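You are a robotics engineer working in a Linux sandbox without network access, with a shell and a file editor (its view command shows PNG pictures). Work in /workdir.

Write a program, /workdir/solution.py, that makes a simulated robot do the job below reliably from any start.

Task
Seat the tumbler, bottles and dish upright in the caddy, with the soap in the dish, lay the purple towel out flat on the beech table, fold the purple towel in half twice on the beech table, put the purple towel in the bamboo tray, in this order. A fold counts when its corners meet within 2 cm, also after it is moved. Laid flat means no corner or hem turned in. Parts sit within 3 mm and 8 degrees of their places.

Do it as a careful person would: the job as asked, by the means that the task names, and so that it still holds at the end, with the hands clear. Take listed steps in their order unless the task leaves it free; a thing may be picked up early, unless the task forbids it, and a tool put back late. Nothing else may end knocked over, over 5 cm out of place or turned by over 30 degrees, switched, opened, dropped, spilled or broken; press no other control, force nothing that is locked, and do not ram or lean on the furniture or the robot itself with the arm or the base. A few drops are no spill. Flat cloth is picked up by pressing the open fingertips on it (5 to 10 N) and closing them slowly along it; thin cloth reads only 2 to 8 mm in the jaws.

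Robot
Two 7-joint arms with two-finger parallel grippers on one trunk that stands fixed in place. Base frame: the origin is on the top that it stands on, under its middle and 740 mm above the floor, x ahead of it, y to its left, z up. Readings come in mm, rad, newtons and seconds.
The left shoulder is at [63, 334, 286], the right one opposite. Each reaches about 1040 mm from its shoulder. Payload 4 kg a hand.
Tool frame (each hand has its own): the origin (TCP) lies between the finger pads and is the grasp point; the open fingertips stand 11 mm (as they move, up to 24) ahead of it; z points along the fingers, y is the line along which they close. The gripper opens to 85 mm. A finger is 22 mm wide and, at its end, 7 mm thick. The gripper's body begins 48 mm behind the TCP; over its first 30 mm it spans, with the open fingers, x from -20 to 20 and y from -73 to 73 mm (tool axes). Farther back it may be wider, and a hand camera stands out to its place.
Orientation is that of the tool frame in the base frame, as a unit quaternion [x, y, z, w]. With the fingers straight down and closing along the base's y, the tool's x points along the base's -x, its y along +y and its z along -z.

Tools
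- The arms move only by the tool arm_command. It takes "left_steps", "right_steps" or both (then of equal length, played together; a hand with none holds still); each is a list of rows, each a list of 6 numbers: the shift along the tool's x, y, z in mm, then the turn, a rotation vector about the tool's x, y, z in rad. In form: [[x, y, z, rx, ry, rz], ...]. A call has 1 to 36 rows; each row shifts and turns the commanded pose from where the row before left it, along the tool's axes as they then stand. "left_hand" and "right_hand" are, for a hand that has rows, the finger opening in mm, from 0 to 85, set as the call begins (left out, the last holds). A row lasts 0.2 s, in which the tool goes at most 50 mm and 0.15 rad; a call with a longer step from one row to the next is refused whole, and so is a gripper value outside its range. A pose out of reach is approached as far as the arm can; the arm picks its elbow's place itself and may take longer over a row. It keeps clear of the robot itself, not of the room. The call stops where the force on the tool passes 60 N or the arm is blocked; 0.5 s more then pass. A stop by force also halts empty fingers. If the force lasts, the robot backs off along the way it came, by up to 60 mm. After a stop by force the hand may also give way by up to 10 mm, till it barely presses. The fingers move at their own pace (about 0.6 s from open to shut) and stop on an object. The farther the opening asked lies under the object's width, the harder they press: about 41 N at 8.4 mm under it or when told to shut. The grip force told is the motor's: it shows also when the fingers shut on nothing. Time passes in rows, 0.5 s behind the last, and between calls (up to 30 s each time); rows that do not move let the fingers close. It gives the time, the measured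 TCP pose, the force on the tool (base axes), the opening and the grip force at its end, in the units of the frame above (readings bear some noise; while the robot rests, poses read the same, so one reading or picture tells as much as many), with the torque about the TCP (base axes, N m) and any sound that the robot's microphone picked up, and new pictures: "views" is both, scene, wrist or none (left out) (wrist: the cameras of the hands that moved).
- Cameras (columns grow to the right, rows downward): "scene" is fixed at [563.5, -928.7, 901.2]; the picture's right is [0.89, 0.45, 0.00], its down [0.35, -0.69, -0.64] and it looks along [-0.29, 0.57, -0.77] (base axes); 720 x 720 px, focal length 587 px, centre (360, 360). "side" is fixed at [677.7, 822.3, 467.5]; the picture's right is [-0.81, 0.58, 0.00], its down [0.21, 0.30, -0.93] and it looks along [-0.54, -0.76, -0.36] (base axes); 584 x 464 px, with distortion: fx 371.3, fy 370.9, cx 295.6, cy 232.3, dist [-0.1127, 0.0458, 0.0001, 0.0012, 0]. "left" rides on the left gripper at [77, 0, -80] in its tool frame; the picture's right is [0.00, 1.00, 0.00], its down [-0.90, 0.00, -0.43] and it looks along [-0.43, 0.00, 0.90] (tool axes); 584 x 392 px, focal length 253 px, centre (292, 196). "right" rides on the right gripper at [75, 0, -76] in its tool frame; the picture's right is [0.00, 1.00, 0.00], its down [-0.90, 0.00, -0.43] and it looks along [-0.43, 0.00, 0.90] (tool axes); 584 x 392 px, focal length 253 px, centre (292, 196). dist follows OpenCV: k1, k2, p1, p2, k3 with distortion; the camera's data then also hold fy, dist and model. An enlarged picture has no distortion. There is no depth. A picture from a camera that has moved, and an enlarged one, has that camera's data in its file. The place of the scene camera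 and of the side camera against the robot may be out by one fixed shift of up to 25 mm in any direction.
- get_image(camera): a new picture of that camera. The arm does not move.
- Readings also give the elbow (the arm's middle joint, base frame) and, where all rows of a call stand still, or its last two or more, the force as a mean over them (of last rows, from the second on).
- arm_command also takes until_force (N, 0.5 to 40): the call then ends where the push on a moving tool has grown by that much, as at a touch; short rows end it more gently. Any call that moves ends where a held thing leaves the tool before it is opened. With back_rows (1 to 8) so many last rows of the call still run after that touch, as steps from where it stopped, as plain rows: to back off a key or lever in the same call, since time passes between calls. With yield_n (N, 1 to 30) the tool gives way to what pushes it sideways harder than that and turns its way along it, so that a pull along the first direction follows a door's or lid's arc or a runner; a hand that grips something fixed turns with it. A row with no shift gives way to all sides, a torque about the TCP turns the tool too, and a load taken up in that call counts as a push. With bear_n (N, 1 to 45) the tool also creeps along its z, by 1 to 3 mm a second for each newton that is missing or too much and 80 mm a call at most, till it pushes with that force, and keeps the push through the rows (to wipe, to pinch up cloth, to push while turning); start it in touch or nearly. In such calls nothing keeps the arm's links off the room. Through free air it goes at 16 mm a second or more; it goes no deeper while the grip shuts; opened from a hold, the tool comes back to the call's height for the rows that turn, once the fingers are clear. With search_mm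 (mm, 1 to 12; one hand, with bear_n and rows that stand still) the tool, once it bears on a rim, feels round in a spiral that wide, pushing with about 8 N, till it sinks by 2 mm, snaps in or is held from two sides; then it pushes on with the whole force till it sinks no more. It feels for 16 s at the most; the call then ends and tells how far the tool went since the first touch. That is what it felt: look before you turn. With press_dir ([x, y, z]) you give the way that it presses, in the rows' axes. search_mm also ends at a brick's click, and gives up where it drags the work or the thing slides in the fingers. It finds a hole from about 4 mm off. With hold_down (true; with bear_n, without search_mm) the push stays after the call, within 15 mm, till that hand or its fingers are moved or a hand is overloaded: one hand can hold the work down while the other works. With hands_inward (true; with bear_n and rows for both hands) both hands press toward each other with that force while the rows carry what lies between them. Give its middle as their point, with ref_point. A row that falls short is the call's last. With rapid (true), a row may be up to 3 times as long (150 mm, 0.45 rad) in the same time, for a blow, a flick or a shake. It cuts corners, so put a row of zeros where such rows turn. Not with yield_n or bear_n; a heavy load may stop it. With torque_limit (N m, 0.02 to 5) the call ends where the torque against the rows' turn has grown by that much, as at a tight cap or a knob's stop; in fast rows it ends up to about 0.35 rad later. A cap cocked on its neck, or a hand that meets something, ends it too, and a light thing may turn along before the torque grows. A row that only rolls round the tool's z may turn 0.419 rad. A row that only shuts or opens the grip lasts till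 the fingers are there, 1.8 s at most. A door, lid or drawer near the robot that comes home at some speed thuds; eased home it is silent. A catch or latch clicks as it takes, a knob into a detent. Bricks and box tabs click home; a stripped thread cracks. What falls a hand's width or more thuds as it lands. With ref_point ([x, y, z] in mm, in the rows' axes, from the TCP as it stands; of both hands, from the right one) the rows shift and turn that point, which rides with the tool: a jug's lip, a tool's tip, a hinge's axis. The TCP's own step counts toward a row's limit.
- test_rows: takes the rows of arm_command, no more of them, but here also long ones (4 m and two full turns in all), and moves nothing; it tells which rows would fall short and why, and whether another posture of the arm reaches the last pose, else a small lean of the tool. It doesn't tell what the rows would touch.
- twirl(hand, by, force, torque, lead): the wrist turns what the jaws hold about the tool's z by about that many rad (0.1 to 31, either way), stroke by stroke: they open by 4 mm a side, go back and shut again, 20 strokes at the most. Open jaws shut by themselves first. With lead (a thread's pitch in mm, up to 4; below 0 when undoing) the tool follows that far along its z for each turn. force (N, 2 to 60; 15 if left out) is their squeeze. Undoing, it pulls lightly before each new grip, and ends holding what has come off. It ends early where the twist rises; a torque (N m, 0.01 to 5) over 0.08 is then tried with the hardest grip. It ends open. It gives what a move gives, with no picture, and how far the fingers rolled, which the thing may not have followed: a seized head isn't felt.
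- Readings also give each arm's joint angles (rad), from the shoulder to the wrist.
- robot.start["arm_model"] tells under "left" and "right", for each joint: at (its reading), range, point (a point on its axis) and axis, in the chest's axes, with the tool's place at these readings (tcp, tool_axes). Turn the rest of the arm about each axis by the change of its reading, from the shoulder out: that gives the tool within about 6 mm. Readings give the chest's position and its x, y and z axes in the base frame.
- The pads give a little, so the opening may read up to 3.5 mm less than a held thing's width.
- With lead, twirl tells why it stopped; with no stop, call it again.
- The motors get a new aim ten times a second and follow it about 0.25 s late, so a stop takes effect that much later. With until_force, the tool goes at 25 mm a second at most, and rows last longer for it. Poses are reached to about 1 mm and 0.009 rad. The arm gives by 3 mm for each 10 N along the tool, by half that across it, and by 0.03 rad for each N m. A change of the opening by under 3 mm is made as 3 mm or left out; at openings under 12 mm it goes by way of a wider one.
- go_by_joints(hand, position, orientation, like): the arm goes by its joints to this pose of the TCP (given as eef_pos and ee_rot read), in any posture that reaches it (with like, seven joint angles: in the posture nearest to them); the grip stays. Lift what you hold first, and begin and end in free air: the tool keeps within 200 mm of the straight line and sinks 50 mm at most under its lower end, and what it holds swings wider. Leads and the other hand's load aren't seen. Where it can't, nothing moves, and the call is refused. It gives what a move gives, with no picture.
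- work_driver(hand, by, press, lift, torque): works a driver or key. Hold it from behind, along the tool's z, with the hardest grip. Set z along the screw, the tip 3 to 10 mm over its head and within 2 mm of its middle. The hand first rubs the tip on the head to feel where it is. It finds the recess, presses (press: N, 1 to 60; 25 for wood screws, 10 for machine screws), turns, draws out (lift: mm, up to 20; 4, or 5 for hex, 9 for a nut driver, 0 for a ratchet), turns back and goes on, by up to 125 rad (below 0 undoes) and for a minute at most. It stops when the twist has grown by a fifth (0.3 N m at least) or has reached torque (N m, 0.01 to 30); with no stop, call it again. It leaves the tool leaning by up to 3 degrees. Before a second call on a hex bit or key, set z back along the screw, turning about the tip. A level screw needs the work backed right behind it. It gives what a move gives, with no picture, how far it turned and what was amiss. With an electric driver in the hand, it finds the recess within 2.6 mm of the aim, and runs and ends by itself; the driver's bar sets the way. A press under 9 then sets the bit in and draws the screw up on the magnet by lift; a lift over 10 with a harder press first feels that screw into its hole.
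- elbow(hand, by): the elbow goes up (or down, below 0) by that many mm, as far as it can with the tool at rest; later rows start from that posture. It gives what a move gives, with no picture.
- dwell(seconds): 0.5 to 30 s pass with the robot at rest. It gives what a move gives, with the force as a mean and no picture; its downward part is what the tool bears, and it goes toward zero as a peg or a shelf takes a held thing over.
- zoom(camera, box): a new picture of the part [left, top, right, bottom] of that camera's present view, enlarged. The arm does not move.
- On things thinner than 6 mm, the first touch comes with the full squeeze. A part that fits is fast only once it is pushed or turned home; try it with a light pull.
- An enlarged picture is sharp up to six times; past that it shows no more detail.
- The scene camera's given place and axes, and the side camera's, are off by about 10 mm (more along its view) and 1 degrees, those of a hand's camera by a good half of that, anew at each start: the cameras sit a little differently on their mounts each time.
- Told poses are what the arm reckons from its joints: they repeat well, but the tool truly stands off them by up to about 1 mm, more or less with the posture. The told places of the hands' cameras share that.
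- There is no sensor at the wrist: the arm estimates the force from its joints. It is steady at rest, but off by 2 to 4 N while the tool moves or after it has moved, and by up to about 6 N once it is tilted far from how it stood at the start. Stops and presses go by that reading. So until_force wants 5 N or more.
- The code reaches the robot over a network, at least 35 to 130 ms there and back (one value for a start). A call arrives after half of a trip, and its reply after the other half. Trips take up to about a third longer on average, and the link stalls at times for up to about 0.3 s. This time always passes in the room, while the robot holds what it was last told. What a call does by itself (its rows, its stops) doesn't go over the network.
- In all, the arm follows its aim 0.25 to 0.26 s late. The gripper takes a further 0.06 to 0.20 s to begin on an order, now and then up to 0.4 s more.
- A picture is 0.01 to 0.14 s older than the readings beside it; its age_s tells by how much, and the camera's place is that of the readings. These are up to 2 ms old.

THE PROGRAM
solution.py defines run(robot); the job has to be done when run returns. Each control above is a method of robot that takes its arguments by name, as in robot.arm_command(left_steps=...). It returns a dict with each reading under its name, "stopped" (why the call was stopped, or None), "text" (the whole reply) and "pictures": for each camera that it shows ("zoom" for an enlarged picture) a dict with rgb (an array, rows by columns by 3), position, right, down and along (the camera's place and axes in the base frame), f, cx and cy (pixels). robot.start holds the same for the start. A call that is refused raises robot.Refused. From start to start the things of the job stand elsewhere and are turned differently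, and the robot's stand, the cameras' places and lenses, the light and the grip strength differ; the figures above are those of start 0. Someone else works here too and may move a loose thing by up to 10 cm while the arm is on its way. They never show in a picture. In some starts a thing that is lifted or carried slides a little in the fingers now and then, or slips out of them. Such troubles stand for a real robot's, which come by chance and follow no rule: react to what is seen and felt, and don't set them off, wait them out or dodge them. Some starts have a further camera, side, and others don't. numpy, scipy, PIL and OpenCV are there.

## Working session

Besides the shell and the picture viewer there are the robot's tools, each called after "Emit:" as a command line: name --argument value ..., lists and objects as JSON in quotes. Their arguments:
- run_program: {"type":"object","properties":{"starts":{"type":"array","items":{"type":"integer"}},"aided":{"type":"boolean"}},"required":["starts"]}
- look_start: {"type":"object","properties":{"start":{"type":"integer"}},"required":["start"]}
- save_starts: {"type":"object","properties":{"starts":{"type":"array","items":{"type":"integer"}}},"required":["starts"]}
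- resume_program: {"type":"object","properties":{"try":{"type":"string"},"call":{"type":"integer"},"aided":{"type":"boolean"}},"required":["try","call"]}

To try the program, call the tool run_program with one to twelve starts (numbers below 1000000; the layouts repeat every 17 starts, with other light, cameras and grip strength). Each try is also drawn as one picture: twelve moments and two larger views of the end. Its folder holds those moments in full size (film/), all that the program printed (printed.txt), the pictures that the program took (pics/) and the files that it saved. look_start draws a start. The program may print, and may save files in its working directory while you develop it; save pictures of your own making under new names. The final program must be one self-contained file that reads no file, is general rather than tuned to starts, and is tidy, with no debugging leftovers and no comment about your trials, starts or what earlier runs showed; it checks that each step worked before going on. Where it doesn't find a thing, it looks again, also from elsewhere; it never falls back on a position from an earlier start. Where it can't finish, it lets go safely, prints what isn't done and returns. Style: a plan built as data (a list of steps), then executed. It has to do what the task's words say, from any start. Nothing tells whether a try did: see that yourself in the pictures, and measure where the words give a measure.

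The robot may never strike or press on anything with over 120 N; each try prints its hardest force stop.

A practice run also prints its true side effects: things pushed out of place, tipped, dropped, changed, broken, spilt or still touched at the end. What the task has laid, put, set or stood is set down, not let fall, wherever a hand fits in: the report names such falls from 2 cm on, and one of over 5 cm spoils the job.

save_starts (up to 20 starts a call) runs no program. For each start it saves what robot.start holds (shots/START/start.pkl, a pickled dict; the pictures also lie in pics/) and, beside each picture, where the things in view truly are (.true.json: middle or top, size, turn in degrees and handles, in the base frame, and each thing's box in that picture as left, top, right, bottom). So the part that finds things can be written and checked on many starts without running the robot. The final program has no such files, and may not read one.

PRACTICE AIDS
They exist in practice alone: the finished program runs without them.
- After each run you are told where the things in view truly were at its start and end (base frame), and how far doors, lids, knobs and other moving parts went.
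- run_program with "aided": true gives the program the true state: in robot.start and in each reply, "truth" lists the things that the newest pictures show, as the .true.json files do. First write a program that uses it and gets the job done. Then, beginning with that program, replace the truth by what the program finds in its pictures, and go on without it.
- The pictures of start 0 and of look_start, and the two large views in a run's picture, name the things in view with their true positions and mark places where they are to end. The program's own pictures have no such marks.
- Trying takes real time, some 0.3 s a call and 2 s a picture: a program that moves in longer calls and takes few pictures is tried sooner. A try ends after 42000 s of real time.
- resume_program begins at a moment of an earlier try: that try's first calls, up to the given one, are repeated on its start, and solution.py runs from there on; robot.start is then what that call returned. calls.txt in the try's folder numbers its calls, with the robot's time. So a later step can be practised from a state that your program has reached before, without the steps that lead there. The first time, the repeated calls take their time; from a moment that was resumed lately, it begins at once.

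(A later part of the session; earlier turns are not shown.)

View /tmp/a.png

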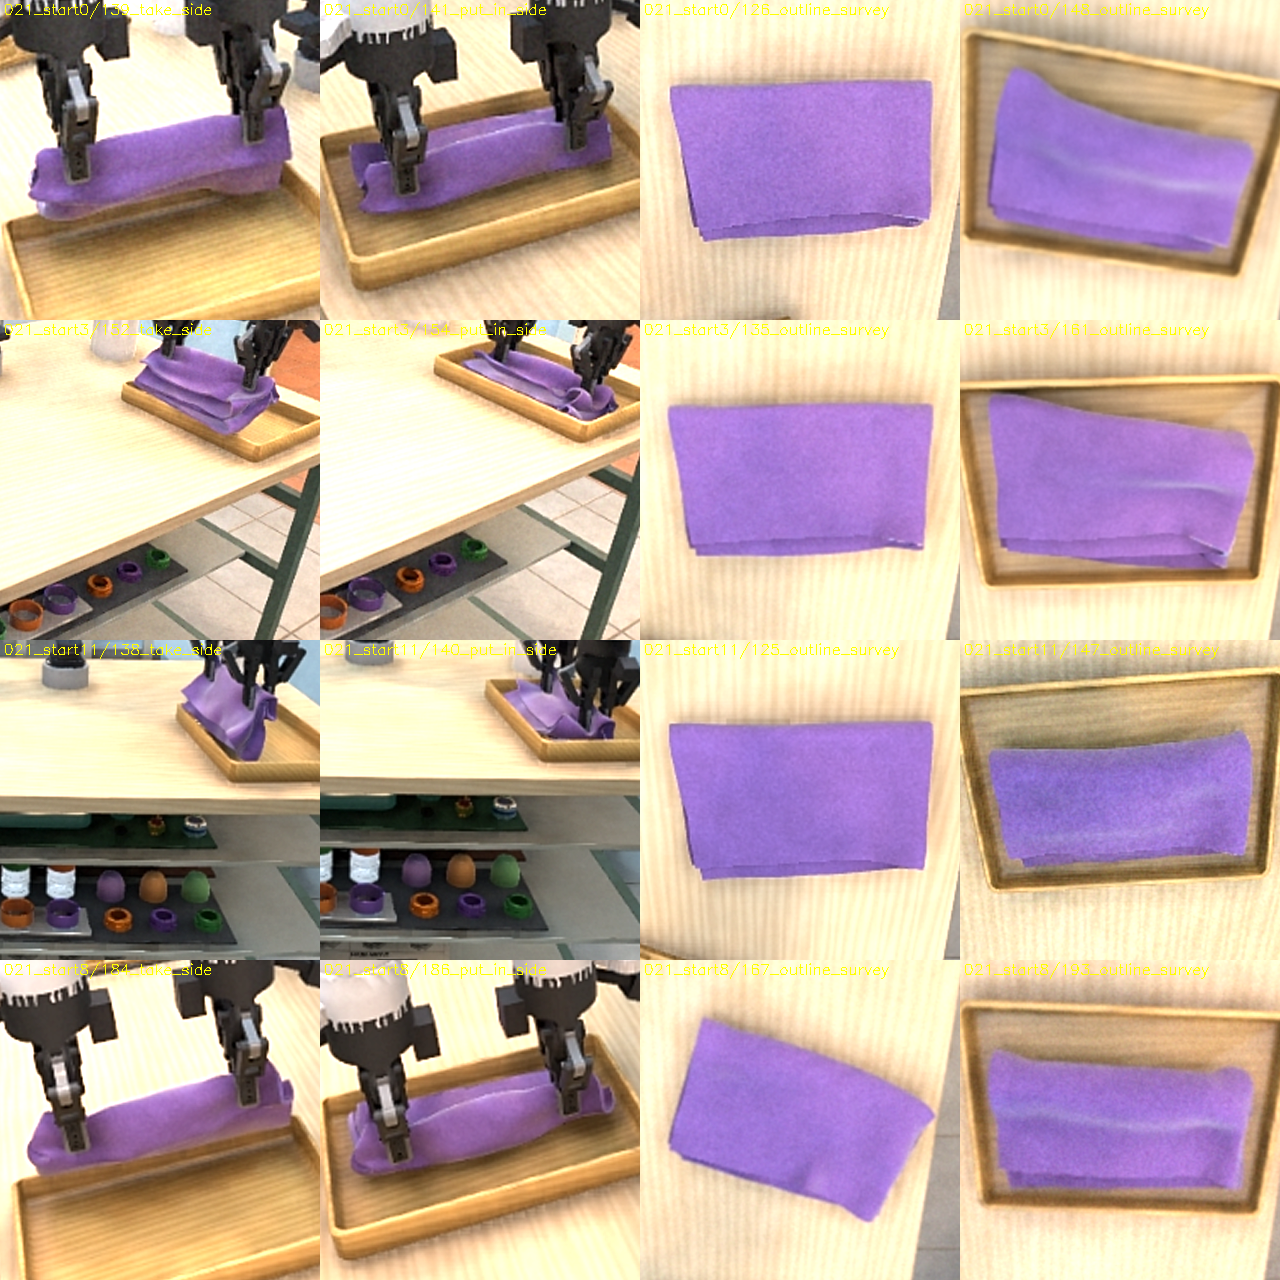

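```bash
cd /workdir; wc -l dev/p*.py dev/x21.py dev/dbg.py
```

```text
   466 dev/p1_core.py
   480 dev/p2_caddy.py
   234 dev/p2a_see.py
   695 dev/p3_towel.py
    65 dev/p4_plan.py
    15 dev/plan.py
    98 dev/x21.py
    34 dev/dbg.py
  2087 total
```

```bash
cd /workdir; cat dev/p3_towel.py
```

```text
# ---------------------------------------------------------------- seeing the towel

TOWEL_LONG, TOWEL_SHORT, CLOTH = 497., 300., 4.

# A convex corner of an outline: where it is, its angle, its index on the outline and the directions of its sides.
Corner = namedtuple('Corner', 'point angle index sides')


class Edge(namedtuple('Edge', 'start end whole')):
    """A straight stretch of an outline, with the cloth on its left; `whole` if it is a full side of the towel."""

    @property
    def size(self):
        return length(self.end - self.start)

    @property
    def outward(self):
        return -across(unit(self.end - self.start))


def cloth_mask(view):
    """The patch of purplish pixels that holds the most surely purple ones."""
    red, green, blue = view.logs()
    sure = ndimage.binary_opening((red + blue - 2 * green > 0.3) & (blue > red - 0.05), iterations=2)
    likely = ndimage.binary_opening((red + blue - 2 * green > 0.22) & (blue > green - 0.02) & (red > green + 0.03))
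    labels, _ = ndimage.label(sure | likely)
    areas = np.bincount(labels[sure], minlength=1)
    if areas.max() < 600:
        raise Trouble('the towel is not in view')
    return ndimage.binary_fill_holes(labels == areas.argmax())


def tip_ray(view, distance):
    """The line of sight to the middle of the lowest finger's length of a hanging cloth."""
    rays = view.ray(np.argwhere(cloth_mask(view))[:, ::-1])
    lowest = rays[np.argmin(rays[:, 2] / length(rays[:, :2]))]
    return unit(rays[length(rays - lowest) < 42 / distance].mean(axis=0))


def meeting_point(origins, rays):
    """The point nearest to some lines of sight, and its greatest distance from one of them."""
    aside = np.eye(3) - np.einsum('ni,nj->nij', rays, rays)
    point = np.linalg.solve(aside.sum(axis=0), np.einsum('nij,nj->i', aside, origins))
    return point, length(np.einsum('nij,nj->ni', aside, point - origins)).max()


class Outline:
    """The outline of the purple cloth in a view, taken as lying at the given height."""

    SPACING = 2.

    def __init__(self, view, height=CLOTH):
        self.view, self.height = view, height
        contours, _ = cv2.findContours(cloth_mask(view).astype(np.uint8), cv2.RETR_EXTERNAL, cv2.CHAIN_APPROX_NONE)
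        pixels = max(contours, key=len)[::-1, 0].astype(float)
        pixels = self._sharpened(ndimage.gaussian_filter1d(pixels, 1., axis=0, mode='wrap'))
        points = view.on_plane(pixels, height)[:, :2]
        if cross(points, np.roll(points, -1, axis=0)).sum() < 0:
            points = points[::-1]
        points = np.vstack([points, points[:1]])
        arc = np.r_[0, np.cumsum(length(np.diff(points, axis=0)))]
        self.points = np.array([np.interp(np.arange(0, arc[-1], self.SPACING), arc, c) for c in points.T]).T
        self.seen = view.clear(view.pixel(lifted(self.points, height)))
        moments = cv2.moments(self.points.astype(np.float32))
        self.area = moments['m00']
        self.middle = np.array([moments['m10'], moments['m01']]) / self.area

    def _sharpened(self, pixels):
        """Moves each outline pixel to where the colour changes most."""
        rgb = cv2.GaussianBlur(self.view.rgb.astype(np.float32), (0, 0), 0.8)
        tint = (rgb[..., 2] - rgb[..., 1]) / (rgb.sum(axis=2) + 30)
        normal = across(unit(np.roll(pixels, -2, axis=0) - np.roll(pixels, 2, axis=0)))
        offsets = np.arange(-3, 3.1, 0.5)
        change = np.abs(np.gradient(sample(tint, pixels[:, None] + offsets[:, None] * normal[:, None]), axis=1)) ** 2
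        shift = change @ offsets / (change.sum(axis=1) + 1e-9)
        return pixels + ndimage.gaussian_filter1d(shift, 1., mode='wrap')[:, None] * normal

    def along(self, index, start, stop):
        """Indices of the outline from `start` to `stop` mm past an index (before it, where negative)."""
        steps = np.arange(abs(start), abs(stop) + 1, self.SPACING) * np.sign(stop) / self.SPACING
        return (index + steps.astype(int)) % len(self.points)

    def inward(self, index, span=50):
        """The direction that halves the outline's angle at an index."""
        ends = self.points[[self.along(index, span, span)[0], self.along(index, span, -span)[0]]]
        back, ahead = unit(ends - self.points[index])[::-1]
        return direction(bearing(ahead) + (bearing(back) - bearing(ahead)) % 360 / 2)

    def depth(self, point):
        """How far inside the outline a point lies."""
        return cv2.pointPolygonTest(self.points.astype(np.float32), tuple(map(float, point)), True)

    def corners(self, least, most):
        """Sharp convex corners with straight edges."""
        before, after = (np.roll(self.points, k, axis=0) - self.points for k in (12, -12))
        bend = np.degrees(np.arctan2(cross(after, before), np.sum(after * before, axis=1))) % 360
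        found = []
        for index in np.flatnonzero((bend == ndimage.minimum_filter1d(bend, 25, mode='wrap')) & (bend < 135)):
            sides = [self.along(index, 8, reach) for reach in (50, -50)]
            if not all(self.seen[side].all() for side in sides):
                continue
            lines = [fit_line(self.points[side]) for side in sides]
            (p, u, rough_u), (q, v, rough_v) = lines
            angle = np.degrees(np.arccos(np.clip(u @ v, -1, 1)))
            if not least < angle < most or max(rough_u, rough_v) > 2.:
                continue
            point = p + u * cross(q - p, v) / cross(u, v)
            if length(point - self.points[index]) < 9:
                found.append(Corner(point, angle, index, (u, v)))
        return found

    def straight_run(self, index, way, tolerance=10.):
        """Where the outline stops running straight from an index, forward or back (way 1 or -1)."""
        indices = self.along(index, 8, way * 540)
        for count in range(20, len(indices), 2):
            points = self.points[indices[:count]]
            chord = unit(points[-1] - points[0])
            if np.abs(cross(chord, points - points[0])).max() > tolerance or not self.seen[indices[count]]:
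                break
        return self.points[indices[count - 6]]

    def edges(self):
        """The straight stretches that begin at a square corner and are long enough to hold the towel by."""
        corners, found = self.corners(75, 105), []
        for corner, way in product(corners, (1, -1)):
            end = self.straight_run(corner.index, way)
            mates = [c.point for c in corners if length(c.point - end) < 30]
            end = mates[0] if mates else end
            size = length(end - corner.point)
            whole = bool(mates) and min(abs(size - TOWEL_LONG), abs(size - TOWEL_SHORT)) < 15
            if size > 190:
                found.append(Edge(*(corner.point, end)[::way], whole))
        return found

    def rectangle(self):
        """The least rectangle round the outline: middle, direction of its side nearest to x, and its two sizes."""
        middle, sizes, angle = cv2.minAreaRect(self.points.astype(np.float32))
        quarters = round(angle / 90)
        return np.array(middle), direction(angle - 90 * quarters), np.array(sizes[::-1] if quarters % 2 else sizes)

    def quadrangle(self):
        """Where the lines along the four sides meet: the rear right corner, then on round to the left."""
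        middle, way, sizes = self.rectangle()
        local, lines = (self.points - middle) @ np.column_stack([way, across(way)]), []
        for axis, sign in ((0, -1), (1, -1), (0, 1), (1, 1)):
            side = (sign * local[:, axis] > 0) & (np.abs(local[:, 1 - axis]) < sizes[1 - axis] / 2 - 30)
            lines.append(fit_line(self.points[side])[:2])
        return np.array([p + u * cross(q - p, v) / cross(u, v) for (p, u), (q, v) in zip(lines, lines[1:] + lines[:1])])

    def is_oblong(self, sizes, slack):
        """Whether the outline is a rectangle of these sizes, the first along x, with all its corners out."""
        if not self.seen.all() or np.abs(self.rectangle()[2] - sizes).max() > 40:
            return False
        corners = self.quadrangle()
        sides = np.roll(corners, -1, axis=0) - corners
        strays = np.abs([cross(unit(side), self.points - corner) for side, corner in zip(sides, corners)]).min(axis=0)
        NOTE('oblong', length(sides), np.diff(length(corners[:2] - corners[2:])), strays.max(), np.array([-self.depth(c) for c in corners]))
        return max(np.abs(length(sides) - np.tile(sizes, 2)).max(), strays.max(), *(-self.depth(c) - 2 for c in corners),
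                   np.ptp(length(corners[:2] - corners[2:])) / 2.5) < slack


def track(points, shift, outlines):
    """Points of a cloth's rim have slid by about `shift`: returns a function that tells where any point has gone."""
    middle = points.mean(axis=0)
    shown = [outline.view.clear(outline.view.pixel(lifted(points + shift, outline.height)), 12) for outline in outlines]

    def moved(change, what):
        return middle + shift + change[:2] + (what - middle) @ turn((0, 0, change[2]))[:2, :2].T

    def misses(change):
        depths = [outline.depth(point) for outline, use in zip(outlines, shown) for point in moved(change, points[use])]
        return np.r_[depths, change / (10, 10, 2)]

    def slopes(change):
        return np.column_stack([misses(change + step) - misses(change - step) for step in np.eye(3)]) / 2

    change = np.zeros(3)
    for scale in (15, 3):
        change = least_squares(misses, change, slopes, loss='cauchy', f_scale=scale).x
    NOTE('track', change, np.sum(shown, axis=1), np.mean(np.abs(misses(change)) < 3))
    return partial(moved, change)


def fit_line(points):
    """A point of the best line, its direction from the first point to the last, and the points' scatter about it."""
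    middle = points.mean(axis=0)
    way = np.linalg.svd(points - middle, full_matrices=False)[2][0]
    way = way * np.sign(way @ (points[-1] - points[0]))
    return middle, way, cross(way, points - middle).std()


# ---------------------------------------------------------------- handling the towel

FINGERTIP = 23.     # ahead of the TCP
PINCH_OPENING, PINCH_FORCE, HEM_INSET = 60, 9, 42.
STACK_OPENING = 80
DRAWN = 30.     # how far a pinch at an edge draws the cloth in
HALVED, QUARTERED = (248., 297.), (250., 148.)
TRAY_INSIDE, TRAY_FLOOR = np.array([288., 188.]), 6.
UPRIGHT = np.zeros(2)
FLAT_REAR = 64.
HANG_X, HANG_Y, HANG_HEIGHT, TIP_HEIGHT = 440., -50., 775., 240.

# A fold carries the edge between the `near` corners (the right hand's, then the left's) onto the `far` ones. The jaws
# come down `inset` from that edge and `margins` along it, and `turned_up` of the cloth ends beyond their grip.
# `fullness` shapes the arc of the hands. The outer layer of the second fold has the longer way round and falls short;
# the `skew` of the first fold shares that out between the upper and the lower half of the stack.
Fold = namedtuple('Fold', 'layers near far opening inset margins turned_up fullness skew')
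FIRST_FOLD = Fold(1, (1, 2), (0, 3), 60, 22., (16, -16), 62., (0.96, 0.85, 0.9, 0.8, 0.8, 1), 2.5)
SECOND_FOLD = Fold(2, (2, 3), (1, 0), STACK_OPENING, 28., (28, -16), 77., (0.96, 0.92, 0.9, 0.93, 0.97, 1), 0.)


def level(hand, position, roll, tilt=90., swing=0.):
    """A pose that points toward the other arm's side, with the camera below (roll 0) or above (roll 180)."""
    return Pose(np.array(position, float), 180 + swing + SIDE[hand] * (90 - roll), tilt * direction(swing - 90 * SIDE[hand]))


def from_the_front(hang, x, y):
    """Legs that hang a cloth down before the table and draw it over the front edge till the hands are at (x, y)."""
    up = [(TABLE_FRONT - 30, y, hang + 45)] + 4 * [(TABLE_FRONT + 55, y, hang + 45)] + [(TABLE_FRONT + 55, y, hang - 50)]
    out = [(TABLE_FRONT + 40 - hang + slope * share * hang, y, share * hang) for share, slope in ((0.7, 0.85), (0.47, 0.7), (0.24, 0.6))]
    return up, out + [(x + 50, y, CLOTH + 36), (x - 3, y, CLOTH + 24), (x, y, CLOTH + 8)]


def with_a_sweep(hang, start, end):
    """Legs that hang a cloth over `start`, brush its hem along the table, and draw it down till the hands are at `end`."""
    start, end = np.array(start, float), np.array(end, float)
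    way = unit(end - start)
    return ([(*(start + 60 * way), hang + 50), (*start, hang + 35)],
            [(*(start + 100 * way), hang - 35), (*(end - 30 * way), CLOTH + 36), (*(end + 3 * way), CLOTH + 24), (*end, CLOTH + 8)])


class TowelWork:
    """Works the towel in the free lane of the table between the caddy (at y = low) and the tray (at y = high)."""

    def __init__(self, arms):
        self.arms, self.tray = arms, None
        self.low = self.high = self.middle = self.flat_y = self.fold_y = 0.
        self.spot, self.view = None, None       # where the towel is expected, and its picture if it has lain still since
        self.hangs = self.lays = 0              # how often it has been hung up, and laid out since then
        self.slack = 0.                         # added to what the checks allow, as the tries go by

    # ---- looking

    def mark_out(self, caddy):
        """Finds the tray and the lane, and has the hands keep off the caddy from now on."""
        self.low = caddy.place(CUBE * caddy.kind.size / 2)[:, 1].max()
        self.arms.move({RIGHT: self.arms.reachable(RIGHT, (400, self.low - 100, 330), 180)})
        self.arms.obstacles = np.vstack([TRUNK_SHAPE] + [balls(*caddy.place([(-110, 0, z), (110, 0, z)]), 42) for z in (14, 64)])
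        self.find_tray()
        self.spot = (330, self.flat_y)

    def find_tray(self):
        """Looks for the tray where it was last seen, then from further places."""
        arms, views = self.arms, []
        first = self.tray.position[:2] if self.tray else np.array([390., 250.])
        for shifts in (((0, 70), (0, -40)), ((-60, 230), (40, -170))):
            for shift in shifts:
                arms.move({LEFT: arms.reachable(LEFT, (*(first + shift), 340), 270)}, openings={LEFT: WIDE_OPEN}, rest=1)
                views.append(arms.view(LEFT))
            tray, share = find_rims(TRAY, views)
            NOTE('tray', tray.position, bearing(tray.axes[:, 0]), share)
            if share > 0.5:
                break
        else:
            raise Trouble('the tray was not found')
        self.tray = Thing(TRAY, tray.position * (1, 1, 0), turn((0, 0, wrap(2 * bearing(tray.axes[:, 0])) / 2)))
        self.high = self.tray.points[:, 1].min() - 3
        self.middle = (self.low + self.high) / 2
        self.flat_y = float(np.clip(-60., self.low + 180, self.high - 165))
        self.fold_y = float(np.clip(-50., self.low + 230, self.high - 192))

    def has_lane(self):
        return self.tray is not None and self.high - self.low > TOWEL_SHORT + 40

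    def park(self, hand):
        return self.arms.reachable(hand, (400, self.middle + 340 * SIDE[hand], 330), 180)

    def park_both(self):
        self.arms.move({hand: self.park(hand) for hand in HANDS})
        for hand in HANDS:
            self.arms.straighten(hand)
< truncated lines 284-438 >
...is drawn out and laid down doubled, which bares a short edge."""
        arms, angle = self.arms, 72
        line, ahead = direction(angle), direction(angle - 90)
        yaws = {LEFT: angle + 180, RIGHT: angle + 40}
        end = np.array([400, max(self.low + 80, -260)])
        self.carry({hand: arms.reachable(hand, (400, -20 + 0.36 * distance * SIDE[hand], 480), yaws[hand],
                                         lean=np.array([0., -35. * SIDE[hand]])) for hand in HANDS})

        def places(*stations):
            return {RIGHT: [arms.reachable(RIGHT, (*(end - back * ahead), z), yaws[RIGHT]) for back, z in stations],
                    LEFT: [arms.reachable(LEFT, (*(end - back * ahead + (distance - 8) * line), max(z, 70)), yaws[LEFT])
                           for back, z in stations]}
        self.carry(places((200, 420), (280, 350)), rest=3)
        self.carry(places((280, 290), (240, 235), (110, 110), (0, 42)))
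        self.release([LEFT])

    def lay_by_ear(self):
        """The right hand holds a corner of the doubled towel: the left takes the next one, and they lay the towel out."""
        arms, held = self.arms, self.arms.position(RIGHT)[:2]
        arms.move({LEFT: arms.reachable(LEFT, (*(held + (-90, 270)), 260), 270)}, openings={LEFT: WIDE_OPEN})
        ears = [corner for corner in Outline(arms.view(LEFT)).corners(70, 110)
                if 140 < length(corner.point - held) < TOWEL_SHORT + 10 and self.is_free(corner.point, 40)]
        if not ears:
            raise Trouble('no corner lies next to the held one')
        ear = min(ears, key=lambda corner: corner.point[0])
        along, inward = sorted(ear.sides, key=lambda side: side @ (ear.point - held))
        point = ear.point + 16 * along + HEM_INSET * inward
        hang = TOWEL_LONG - 50
        plan = self.plan_hold([point, point + 250 * along], 82, from_the_front(hang, FLAT_REAR + 45, self.flat_y), holding=RIGHT)
        for leg, hand in product((plan or [])[1:], HANDS):     # the pinch lies farther down the towel than the other grip
            leg[hand] = [offset(pose, -20 * SIDE[hand] * min(pose.position[2] / hang, 1) * UP) for pose in leg[hand]]
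        self.drape(plan, (-10, 0), holding=RIGHT)

    def open_up(self, outline):
        """A hanging towel ends in a corner, and one that hangs from a corner ends in the opposite one."""
        self.hangs, self.lays = self.hangs + 1, 0
        hand = OTHER[self.hang_from(outline)]
        distance = self.take_tip(hand)
        for _ in range(5):
            self.hand_over(hand, distance)
            hand = OTHER[hand]
            distance = self.take_tip(hand)
            if distance > 495 and hand == LEFT:
                self.lay_diagonal(distance)
                return self.lay_by_ear()
        raise Trouble('no two opposite corners were caught')

    # ---- two hands side by side

    def abreast(self, stations, span, flips, tip=(0., 0.), pinching=False):
        """Paths for the fingertips of both hands; a station is the place midway and the bearing from right to left."""
        paths = {hand: [] for hand in HANDS}
        for point, height, angle in stations:
            line = direction(angle)
            for spread in range(0, 31, 5):
                poses = {hand: self.arms.reachable(hand, (*(point + SIDE[hand] * span / 2 * line), height),
                                                   angle + flips[hand], line if pinching else None,
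                                                   tip - SIDE[hand] * spread * line, FINGERTIP) for hand in HANDS}
                if arms_gap(poses) > 15:
                    break
            else:
                raise Trouble('the hands would touch')
            for hand, pose in poses.items():
                paths[hand].append(pose._replace(position=pose.position + 11 * np.sin(np.radians(length(pose.lean))) * UP))
        return paths

    def plan_abreast(self, span, *legs, holding=None):
        """Paths for legs of stations, each with its lean, with the hands turned as suits them best; None if none do."""
        plans = []
        for flips in ({LEFT: a, RIGHT: b + 20 * (holding == RIGHT)} for a, b in product((0, 180), repeat=2)):
            try:
                paths = [self.abreast(stations, span - 3 * (n > 0), flips, tip, n == 0) for n, (stations, tip) in enumerate(legs)]
            except Trouble:
                continue
            if holding and abs(wrap(paths[0][holding][0].yaw - self.arms.pose(holding).yaw)) > 90:
                continue
            poses = {hand: [pose for path in paths for pose in path[hand]] for hand in HANDS}
            twist = np.abs(np.unwrap([[last_joint(hand, p) for p in poses[hand]] for hand in HANDS], period=360)).max()
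            if twist < 160:
                plans.append((twist / 10 + sum(length(path[hand][-1].lean) for path in paths for hand in HANDS), paths))
        return min(plans, key=lambda plan: plan[0], default=(0, None))[1]

    def plan_hold(self, points, final, legs, thickness=CLOTH, holding=None, lift=100, tip=UPRIGHT):
        """Plans to pinch the towel across the line through two points and to carry it along legs of places;
        `final` is then the bearing from the right hand to the left."""
        first = final + wrap(2 * (bearing(points[1] - points[0]) - final)) / 2
        middle = np.mean(points, axis=0)
        legs = [([(np.array(place[:2]), place[2], final) for place in places], UPRIGHT) for places in legs]
        legs[0][0][:0] = [(middle, lift, first)] if lift else []
        down = [(middle, z, first) for z in (200, 50, thickness - 1)]
        return self.plan_abreast(length(points[1] - points[0]), (down, tip), *legs, holding=holding)

    def take(self, plan, opening=PINCH_OPENING, force=PINCH_FORCE, holding=None):
        """Carries out the first two legs of a plan: the pinch and the lift."""
        if plan is None:
            raise Trouble('the hands cannot take this hold')
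        if not holding:
            self.park_both()
        self.pinch({hand: path for hand, path in plan[0].items() if hand != holding}, opening, force)
        self.carry(plan[1], rest=3)

    def drape(self, plan, follow, holding=None):
        self.take(plan, holding=holding)
        self.carry(plan[2], step=30)
        self.release(HANDS, PINCH_OPENING + 10, follow)

    # ---- laying flat

    def hem_points(self, outline, edge):
        """The places nearest to an edge's ends where both fingers land on cloth that lies on the table."""
        along, inward, points = unit(edge.end - edge.start), -edge.outward, []
        for end, way in ((edge.start, along), (edge.end, -along)):
            for distance in range(16, 130, 4):
                rim = outline.points[np.argmin(length(outline.points - end - distance * way)
                                               + 3 * np.abs((outline.points - end) @ way - distance))]
                point = rim + HEM_INSET * inward
                fingers = [point + k * PINCH_OPENING / 2 * inward for k in (-1, 1)]
                if outline.depth(fingers[1]) > 12 and all(self.is_free(f, 0) for f in fingers):
                    points.append(point)
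                    break
        return points if len(points) == 2 and length(points[1] - points[0]) > 165 else None

    def plan_lay(self, outline, edge):
        """Plans to hang the towel from a short edge and lay it out along x, with that hem hanging over the table's front."""
        points = self.hem_points(outline, edge)
        if points is None:
            return None
        along = unit(edge.end - edge.start)
        y = self.flat_y + np.sign(along[1]) * ((np.mean(points, axis=0) - (edge.start + edge.end) / 2) @ along)
        hang = TOWEL_LONG - HEM_INSET - PINCH_OPENING / 2
        return self.plan_hold(points, 90, with_a_sweep(hang, (115, max(y, -80)), (TABLE_FRONT + 20, y)))

    def draw_back(self, edge):
        """Presses two fingertips on the towel near its rear edge and slides it into its place."""
        arms, along = self.arms, unit(edge.start - edge.end)
        down, back = {}, {}
        for hand in HANDS:
            start = (edge.start + edge.end) / 2 - 35 * across(along) + 100 * SIDE[hand] * along
            end = np.array([FLAT_REAR + 35, self.flat_y + 100 * SIDE[hand]])
            last = arms.reachable(hand, (*end, CLOTH + 4), 180, lean=np.array([-15., 0.]), ahead=FINGERTIP)
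            down[hand] = [last._replace(position=last.position + (*(start - end), rise)) for rise in (150, 40, 2)]
            back[hand] = np.r_[end - start, 0]
        self.park_both()
        arms.move(down, openings={hand: 0 for hand in HANDS})
        arms.grip({hand: 0 for hand in HANDS}, rows=2, bear_n=8)
        arms.move({hand: arms.pose(hand)._replace(position=arms.position(hand) + back[hand]) for hand in HANDS},
                  step=10, bear_n=8)
        self.rise(HANDS)

    def spread(self):
        """Brings the towel a stage nearer to lying flat, by the means that suits how it lies."""
        outline = self.outline()
        edges = [edge for edge in outline.edges() if edge.size < TOWEL_SHORT + 25 and outline.area > 90000]
        NOTE('edges', *[(e.start.round().tolist(), e.end.round().tolist(), e.whole) for e in edges])
        self.expect(330, self.flat_y)
        self.slack += 0.2
        for edge in edges:
            if (edge.whole and edge.outward[0] < -0.9 and edge.start[0] + edge.end[0] > 2 * (FLAT_REAR + 20)
                    and outline.points[:, 0].max() > TABLE_FRONT + 5):
                return self.draw_back(edge)
        for edge in sorted(edges, key=lambda e: -2 * e.whole - e.size / 1000 - 1.2 * e.outward[0]):
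            plan = self.lays < 2 and self.plan_lay(outline, edge)
            if plan:
                self.lays += 1
                return self.drape(plan, (30, 0))
        return self.open_up(outline)

    def is_flat(self):
        outline = self.outline()
        return (outline.is_oblong((TOWEL_LONG, TOWEL_SHORT - 3), 7 + self.slack)
                and outline.points[:, 0].max() < TABLE_FRONT + 12)

    # ---- folding

    def fold_over(self, fold, pull=(0., 0.)):
        """Pinches an edge, draws the towel along by `pull`, and lays the edge where the opposite one is then seen."""
        arms, height = self.arms, fold.layers * CLOTH
        outline = self.outline(height)
        near, far = outline.quadrangle()[[fold.near, fold.far], :]
        way, line = unit(np.mean(far - near, axis=0)), unit(far[1] - far[0])
        margins, drawn = np.outer(fold.margins, line), pull - DRAWN * way
        points, goals = near + margins + fold.inset * way, far + margins - fold.turned_up * way
        start, end = points.mean(axis=0) + pull, goals.mean(axis=0) + drawn
        crease, radius = (start + end) / 2, length(end - start) / 2
        arc = [(*(crease - share * radius * np.cos(angle) * way), share * radius * np.sin(angle) + rise)
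               for angle, share, rise in zip(np.radians([30, 60, 90, 120, 150, 180]), fold.fullness,
                                             np.linspace(2 * height, 11 * fold.layers + 12, 6))]
        plan = self.plan_hold(points, bearing(line), (arc[:3], arc[3:]), height, lift=0, tip=TIP * fold.layers * way)
        self.expect(*(crease + radius * way * 0.65))
        self.take(plan, fold.opening, PINCH_FORCE + fold.layers - 1)
        rim = outline.points[(outline.points - far[1]) @ way > -45]
        moved = track(rim[::3], drawn, [Outline(arms.view(hand), height) for hand in HANDS])
        pivot = crease - drawn
        shifts = lifted(moved(pivot + (goals - pivot) @ turn((0, 0, fold.skew))[:2, :2].T) - goals - drawn, 0)
        NOTE('far', *moved(far), 'shifts', *shifts)
        self.carry({hand: [offset(pose, shift) for pose in plan[2][hand]] for hand, shift in zip((RIGHT, LEFT), shifts)}, step=20)
        self.brush_open(way, {LEFT: 11 * fold.layers + 1, RIGHT: 15 * fold.layers - 3})

    def brush_open(self, way, tops):
        """Lets go of the hem that the pinch has turned up, and turns it down like a page with the shut fingers."""
        arms = self.arms
        arms.grip({hand: PARTING for hand in HANDS}, rows=2)
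        poses = arms.poses()

        def stroke(*stations):
            return {hand: [arms.reachable(hand, (*((pose.position + FINGERTIP * pose.axes[:, 2])[:2] + ahead * way), tops[hand] + rise),
                                          pose.yaw, lean=pose.lean, ahead=FINGERTIP)
                           for ahead, rise in stations] for hand, pose in poses.items()}
        arms.move(stroke((0, 47), (-40, 47)), step=25)
        LOOK(arms)
        arms.grip({hand: 0 for hand in HANDS})
        arms.move(stroke(*STROKE), step=10)
        LOOK(arms)
        self.rise(HANDS)

    def fold_lengthwise(self):
        """Folds the front half back, after drawing the towel so far forward that the fold comes to lie near the table's edge."""
        rear = self.outline().quadrangle()[[0, 3]].mean(axis=0)
        self.fold_over(FIRST_FOLD, (TABLE_FRONT - HALVED[0] - DRAWN - 30, self.fold_y) - rear)

    def is_halved(self):
        outline = self.outline(2 * CLOTH)
        return outline.is_oblong(HALVED, 10 + self.slack) and outline.points[:, 1].max() < self.high - 28

    def fold_across(self):
        self.fold_over(SECOND_FOLD)

    def is_quartered(self):
        return self.outline(3 * CLOTH).is_oblong(QUARTERED, 10 + self.slack)

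    # ---- into the tray

    def put_in(self):
        """Pinches the folded towel along its last fold, and draws it down into the tray with its hems trailing."""
        arms, (middle, along, sizes) = self.arms, self.outline(4 * CLOTH).rectangle()
        self.park_both()
        self.find_tray()
        centre, axis, aside = self.tray.position[:2], self.tray.axes[:2, 0], self.tray.axes[:2, 1]
        points = middle + (sizes[1] / 2 - 55) * across(along) + np.outer((-85, 85), along)
        legs = [[(*(centre + y * aside), z) for y, z in leg] for leg in ([(-45, 105)], [(-45, 78), (-30, 58), (-5, 36), (5, 24)])]
        plans = (self.plan_hold(points, bearing(sign * axis), legs, 4 * CLOTH + 2) for sign in (1, -1))
        plan = next(filter(None, plans), None)
        self.take(plan, STACK_OPENING, PINCH_FORCE + 3)
        self.expect(*centre)
        self.carry(plan[2], step=10)
        for opening, shift in ((0, 0), (40, 11), (62, 11), (STACK_OPENING, 9)):
            arms.move({hand: offset(arms.pose(hand), (*(shift * aside), 0)) for hand in HANDS}, step=6, rest=2,
                      openings={hand: opening for hand in HANDS}, bear_n=6)
        self.rise(HANDS)

    def is_in_tray(self):
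        outline = self.outline(TRAY_FLOOR + 3 * CLOTH)
        NOTE('in tray', *outline.rectangle(), outline.area)
        return self.within_tray(outline.points, -4) and np.abs(outline.rectangle()[2] - QUARTERED).max() < 25 + self.slack


PARTING, TIP, STAGES, STROKE = 60, 2.5, [(0,)], ((-40, 1), (-5, 1), (25, 8), (50, 11), (85, 7))
def LOOK(arms): pass
```

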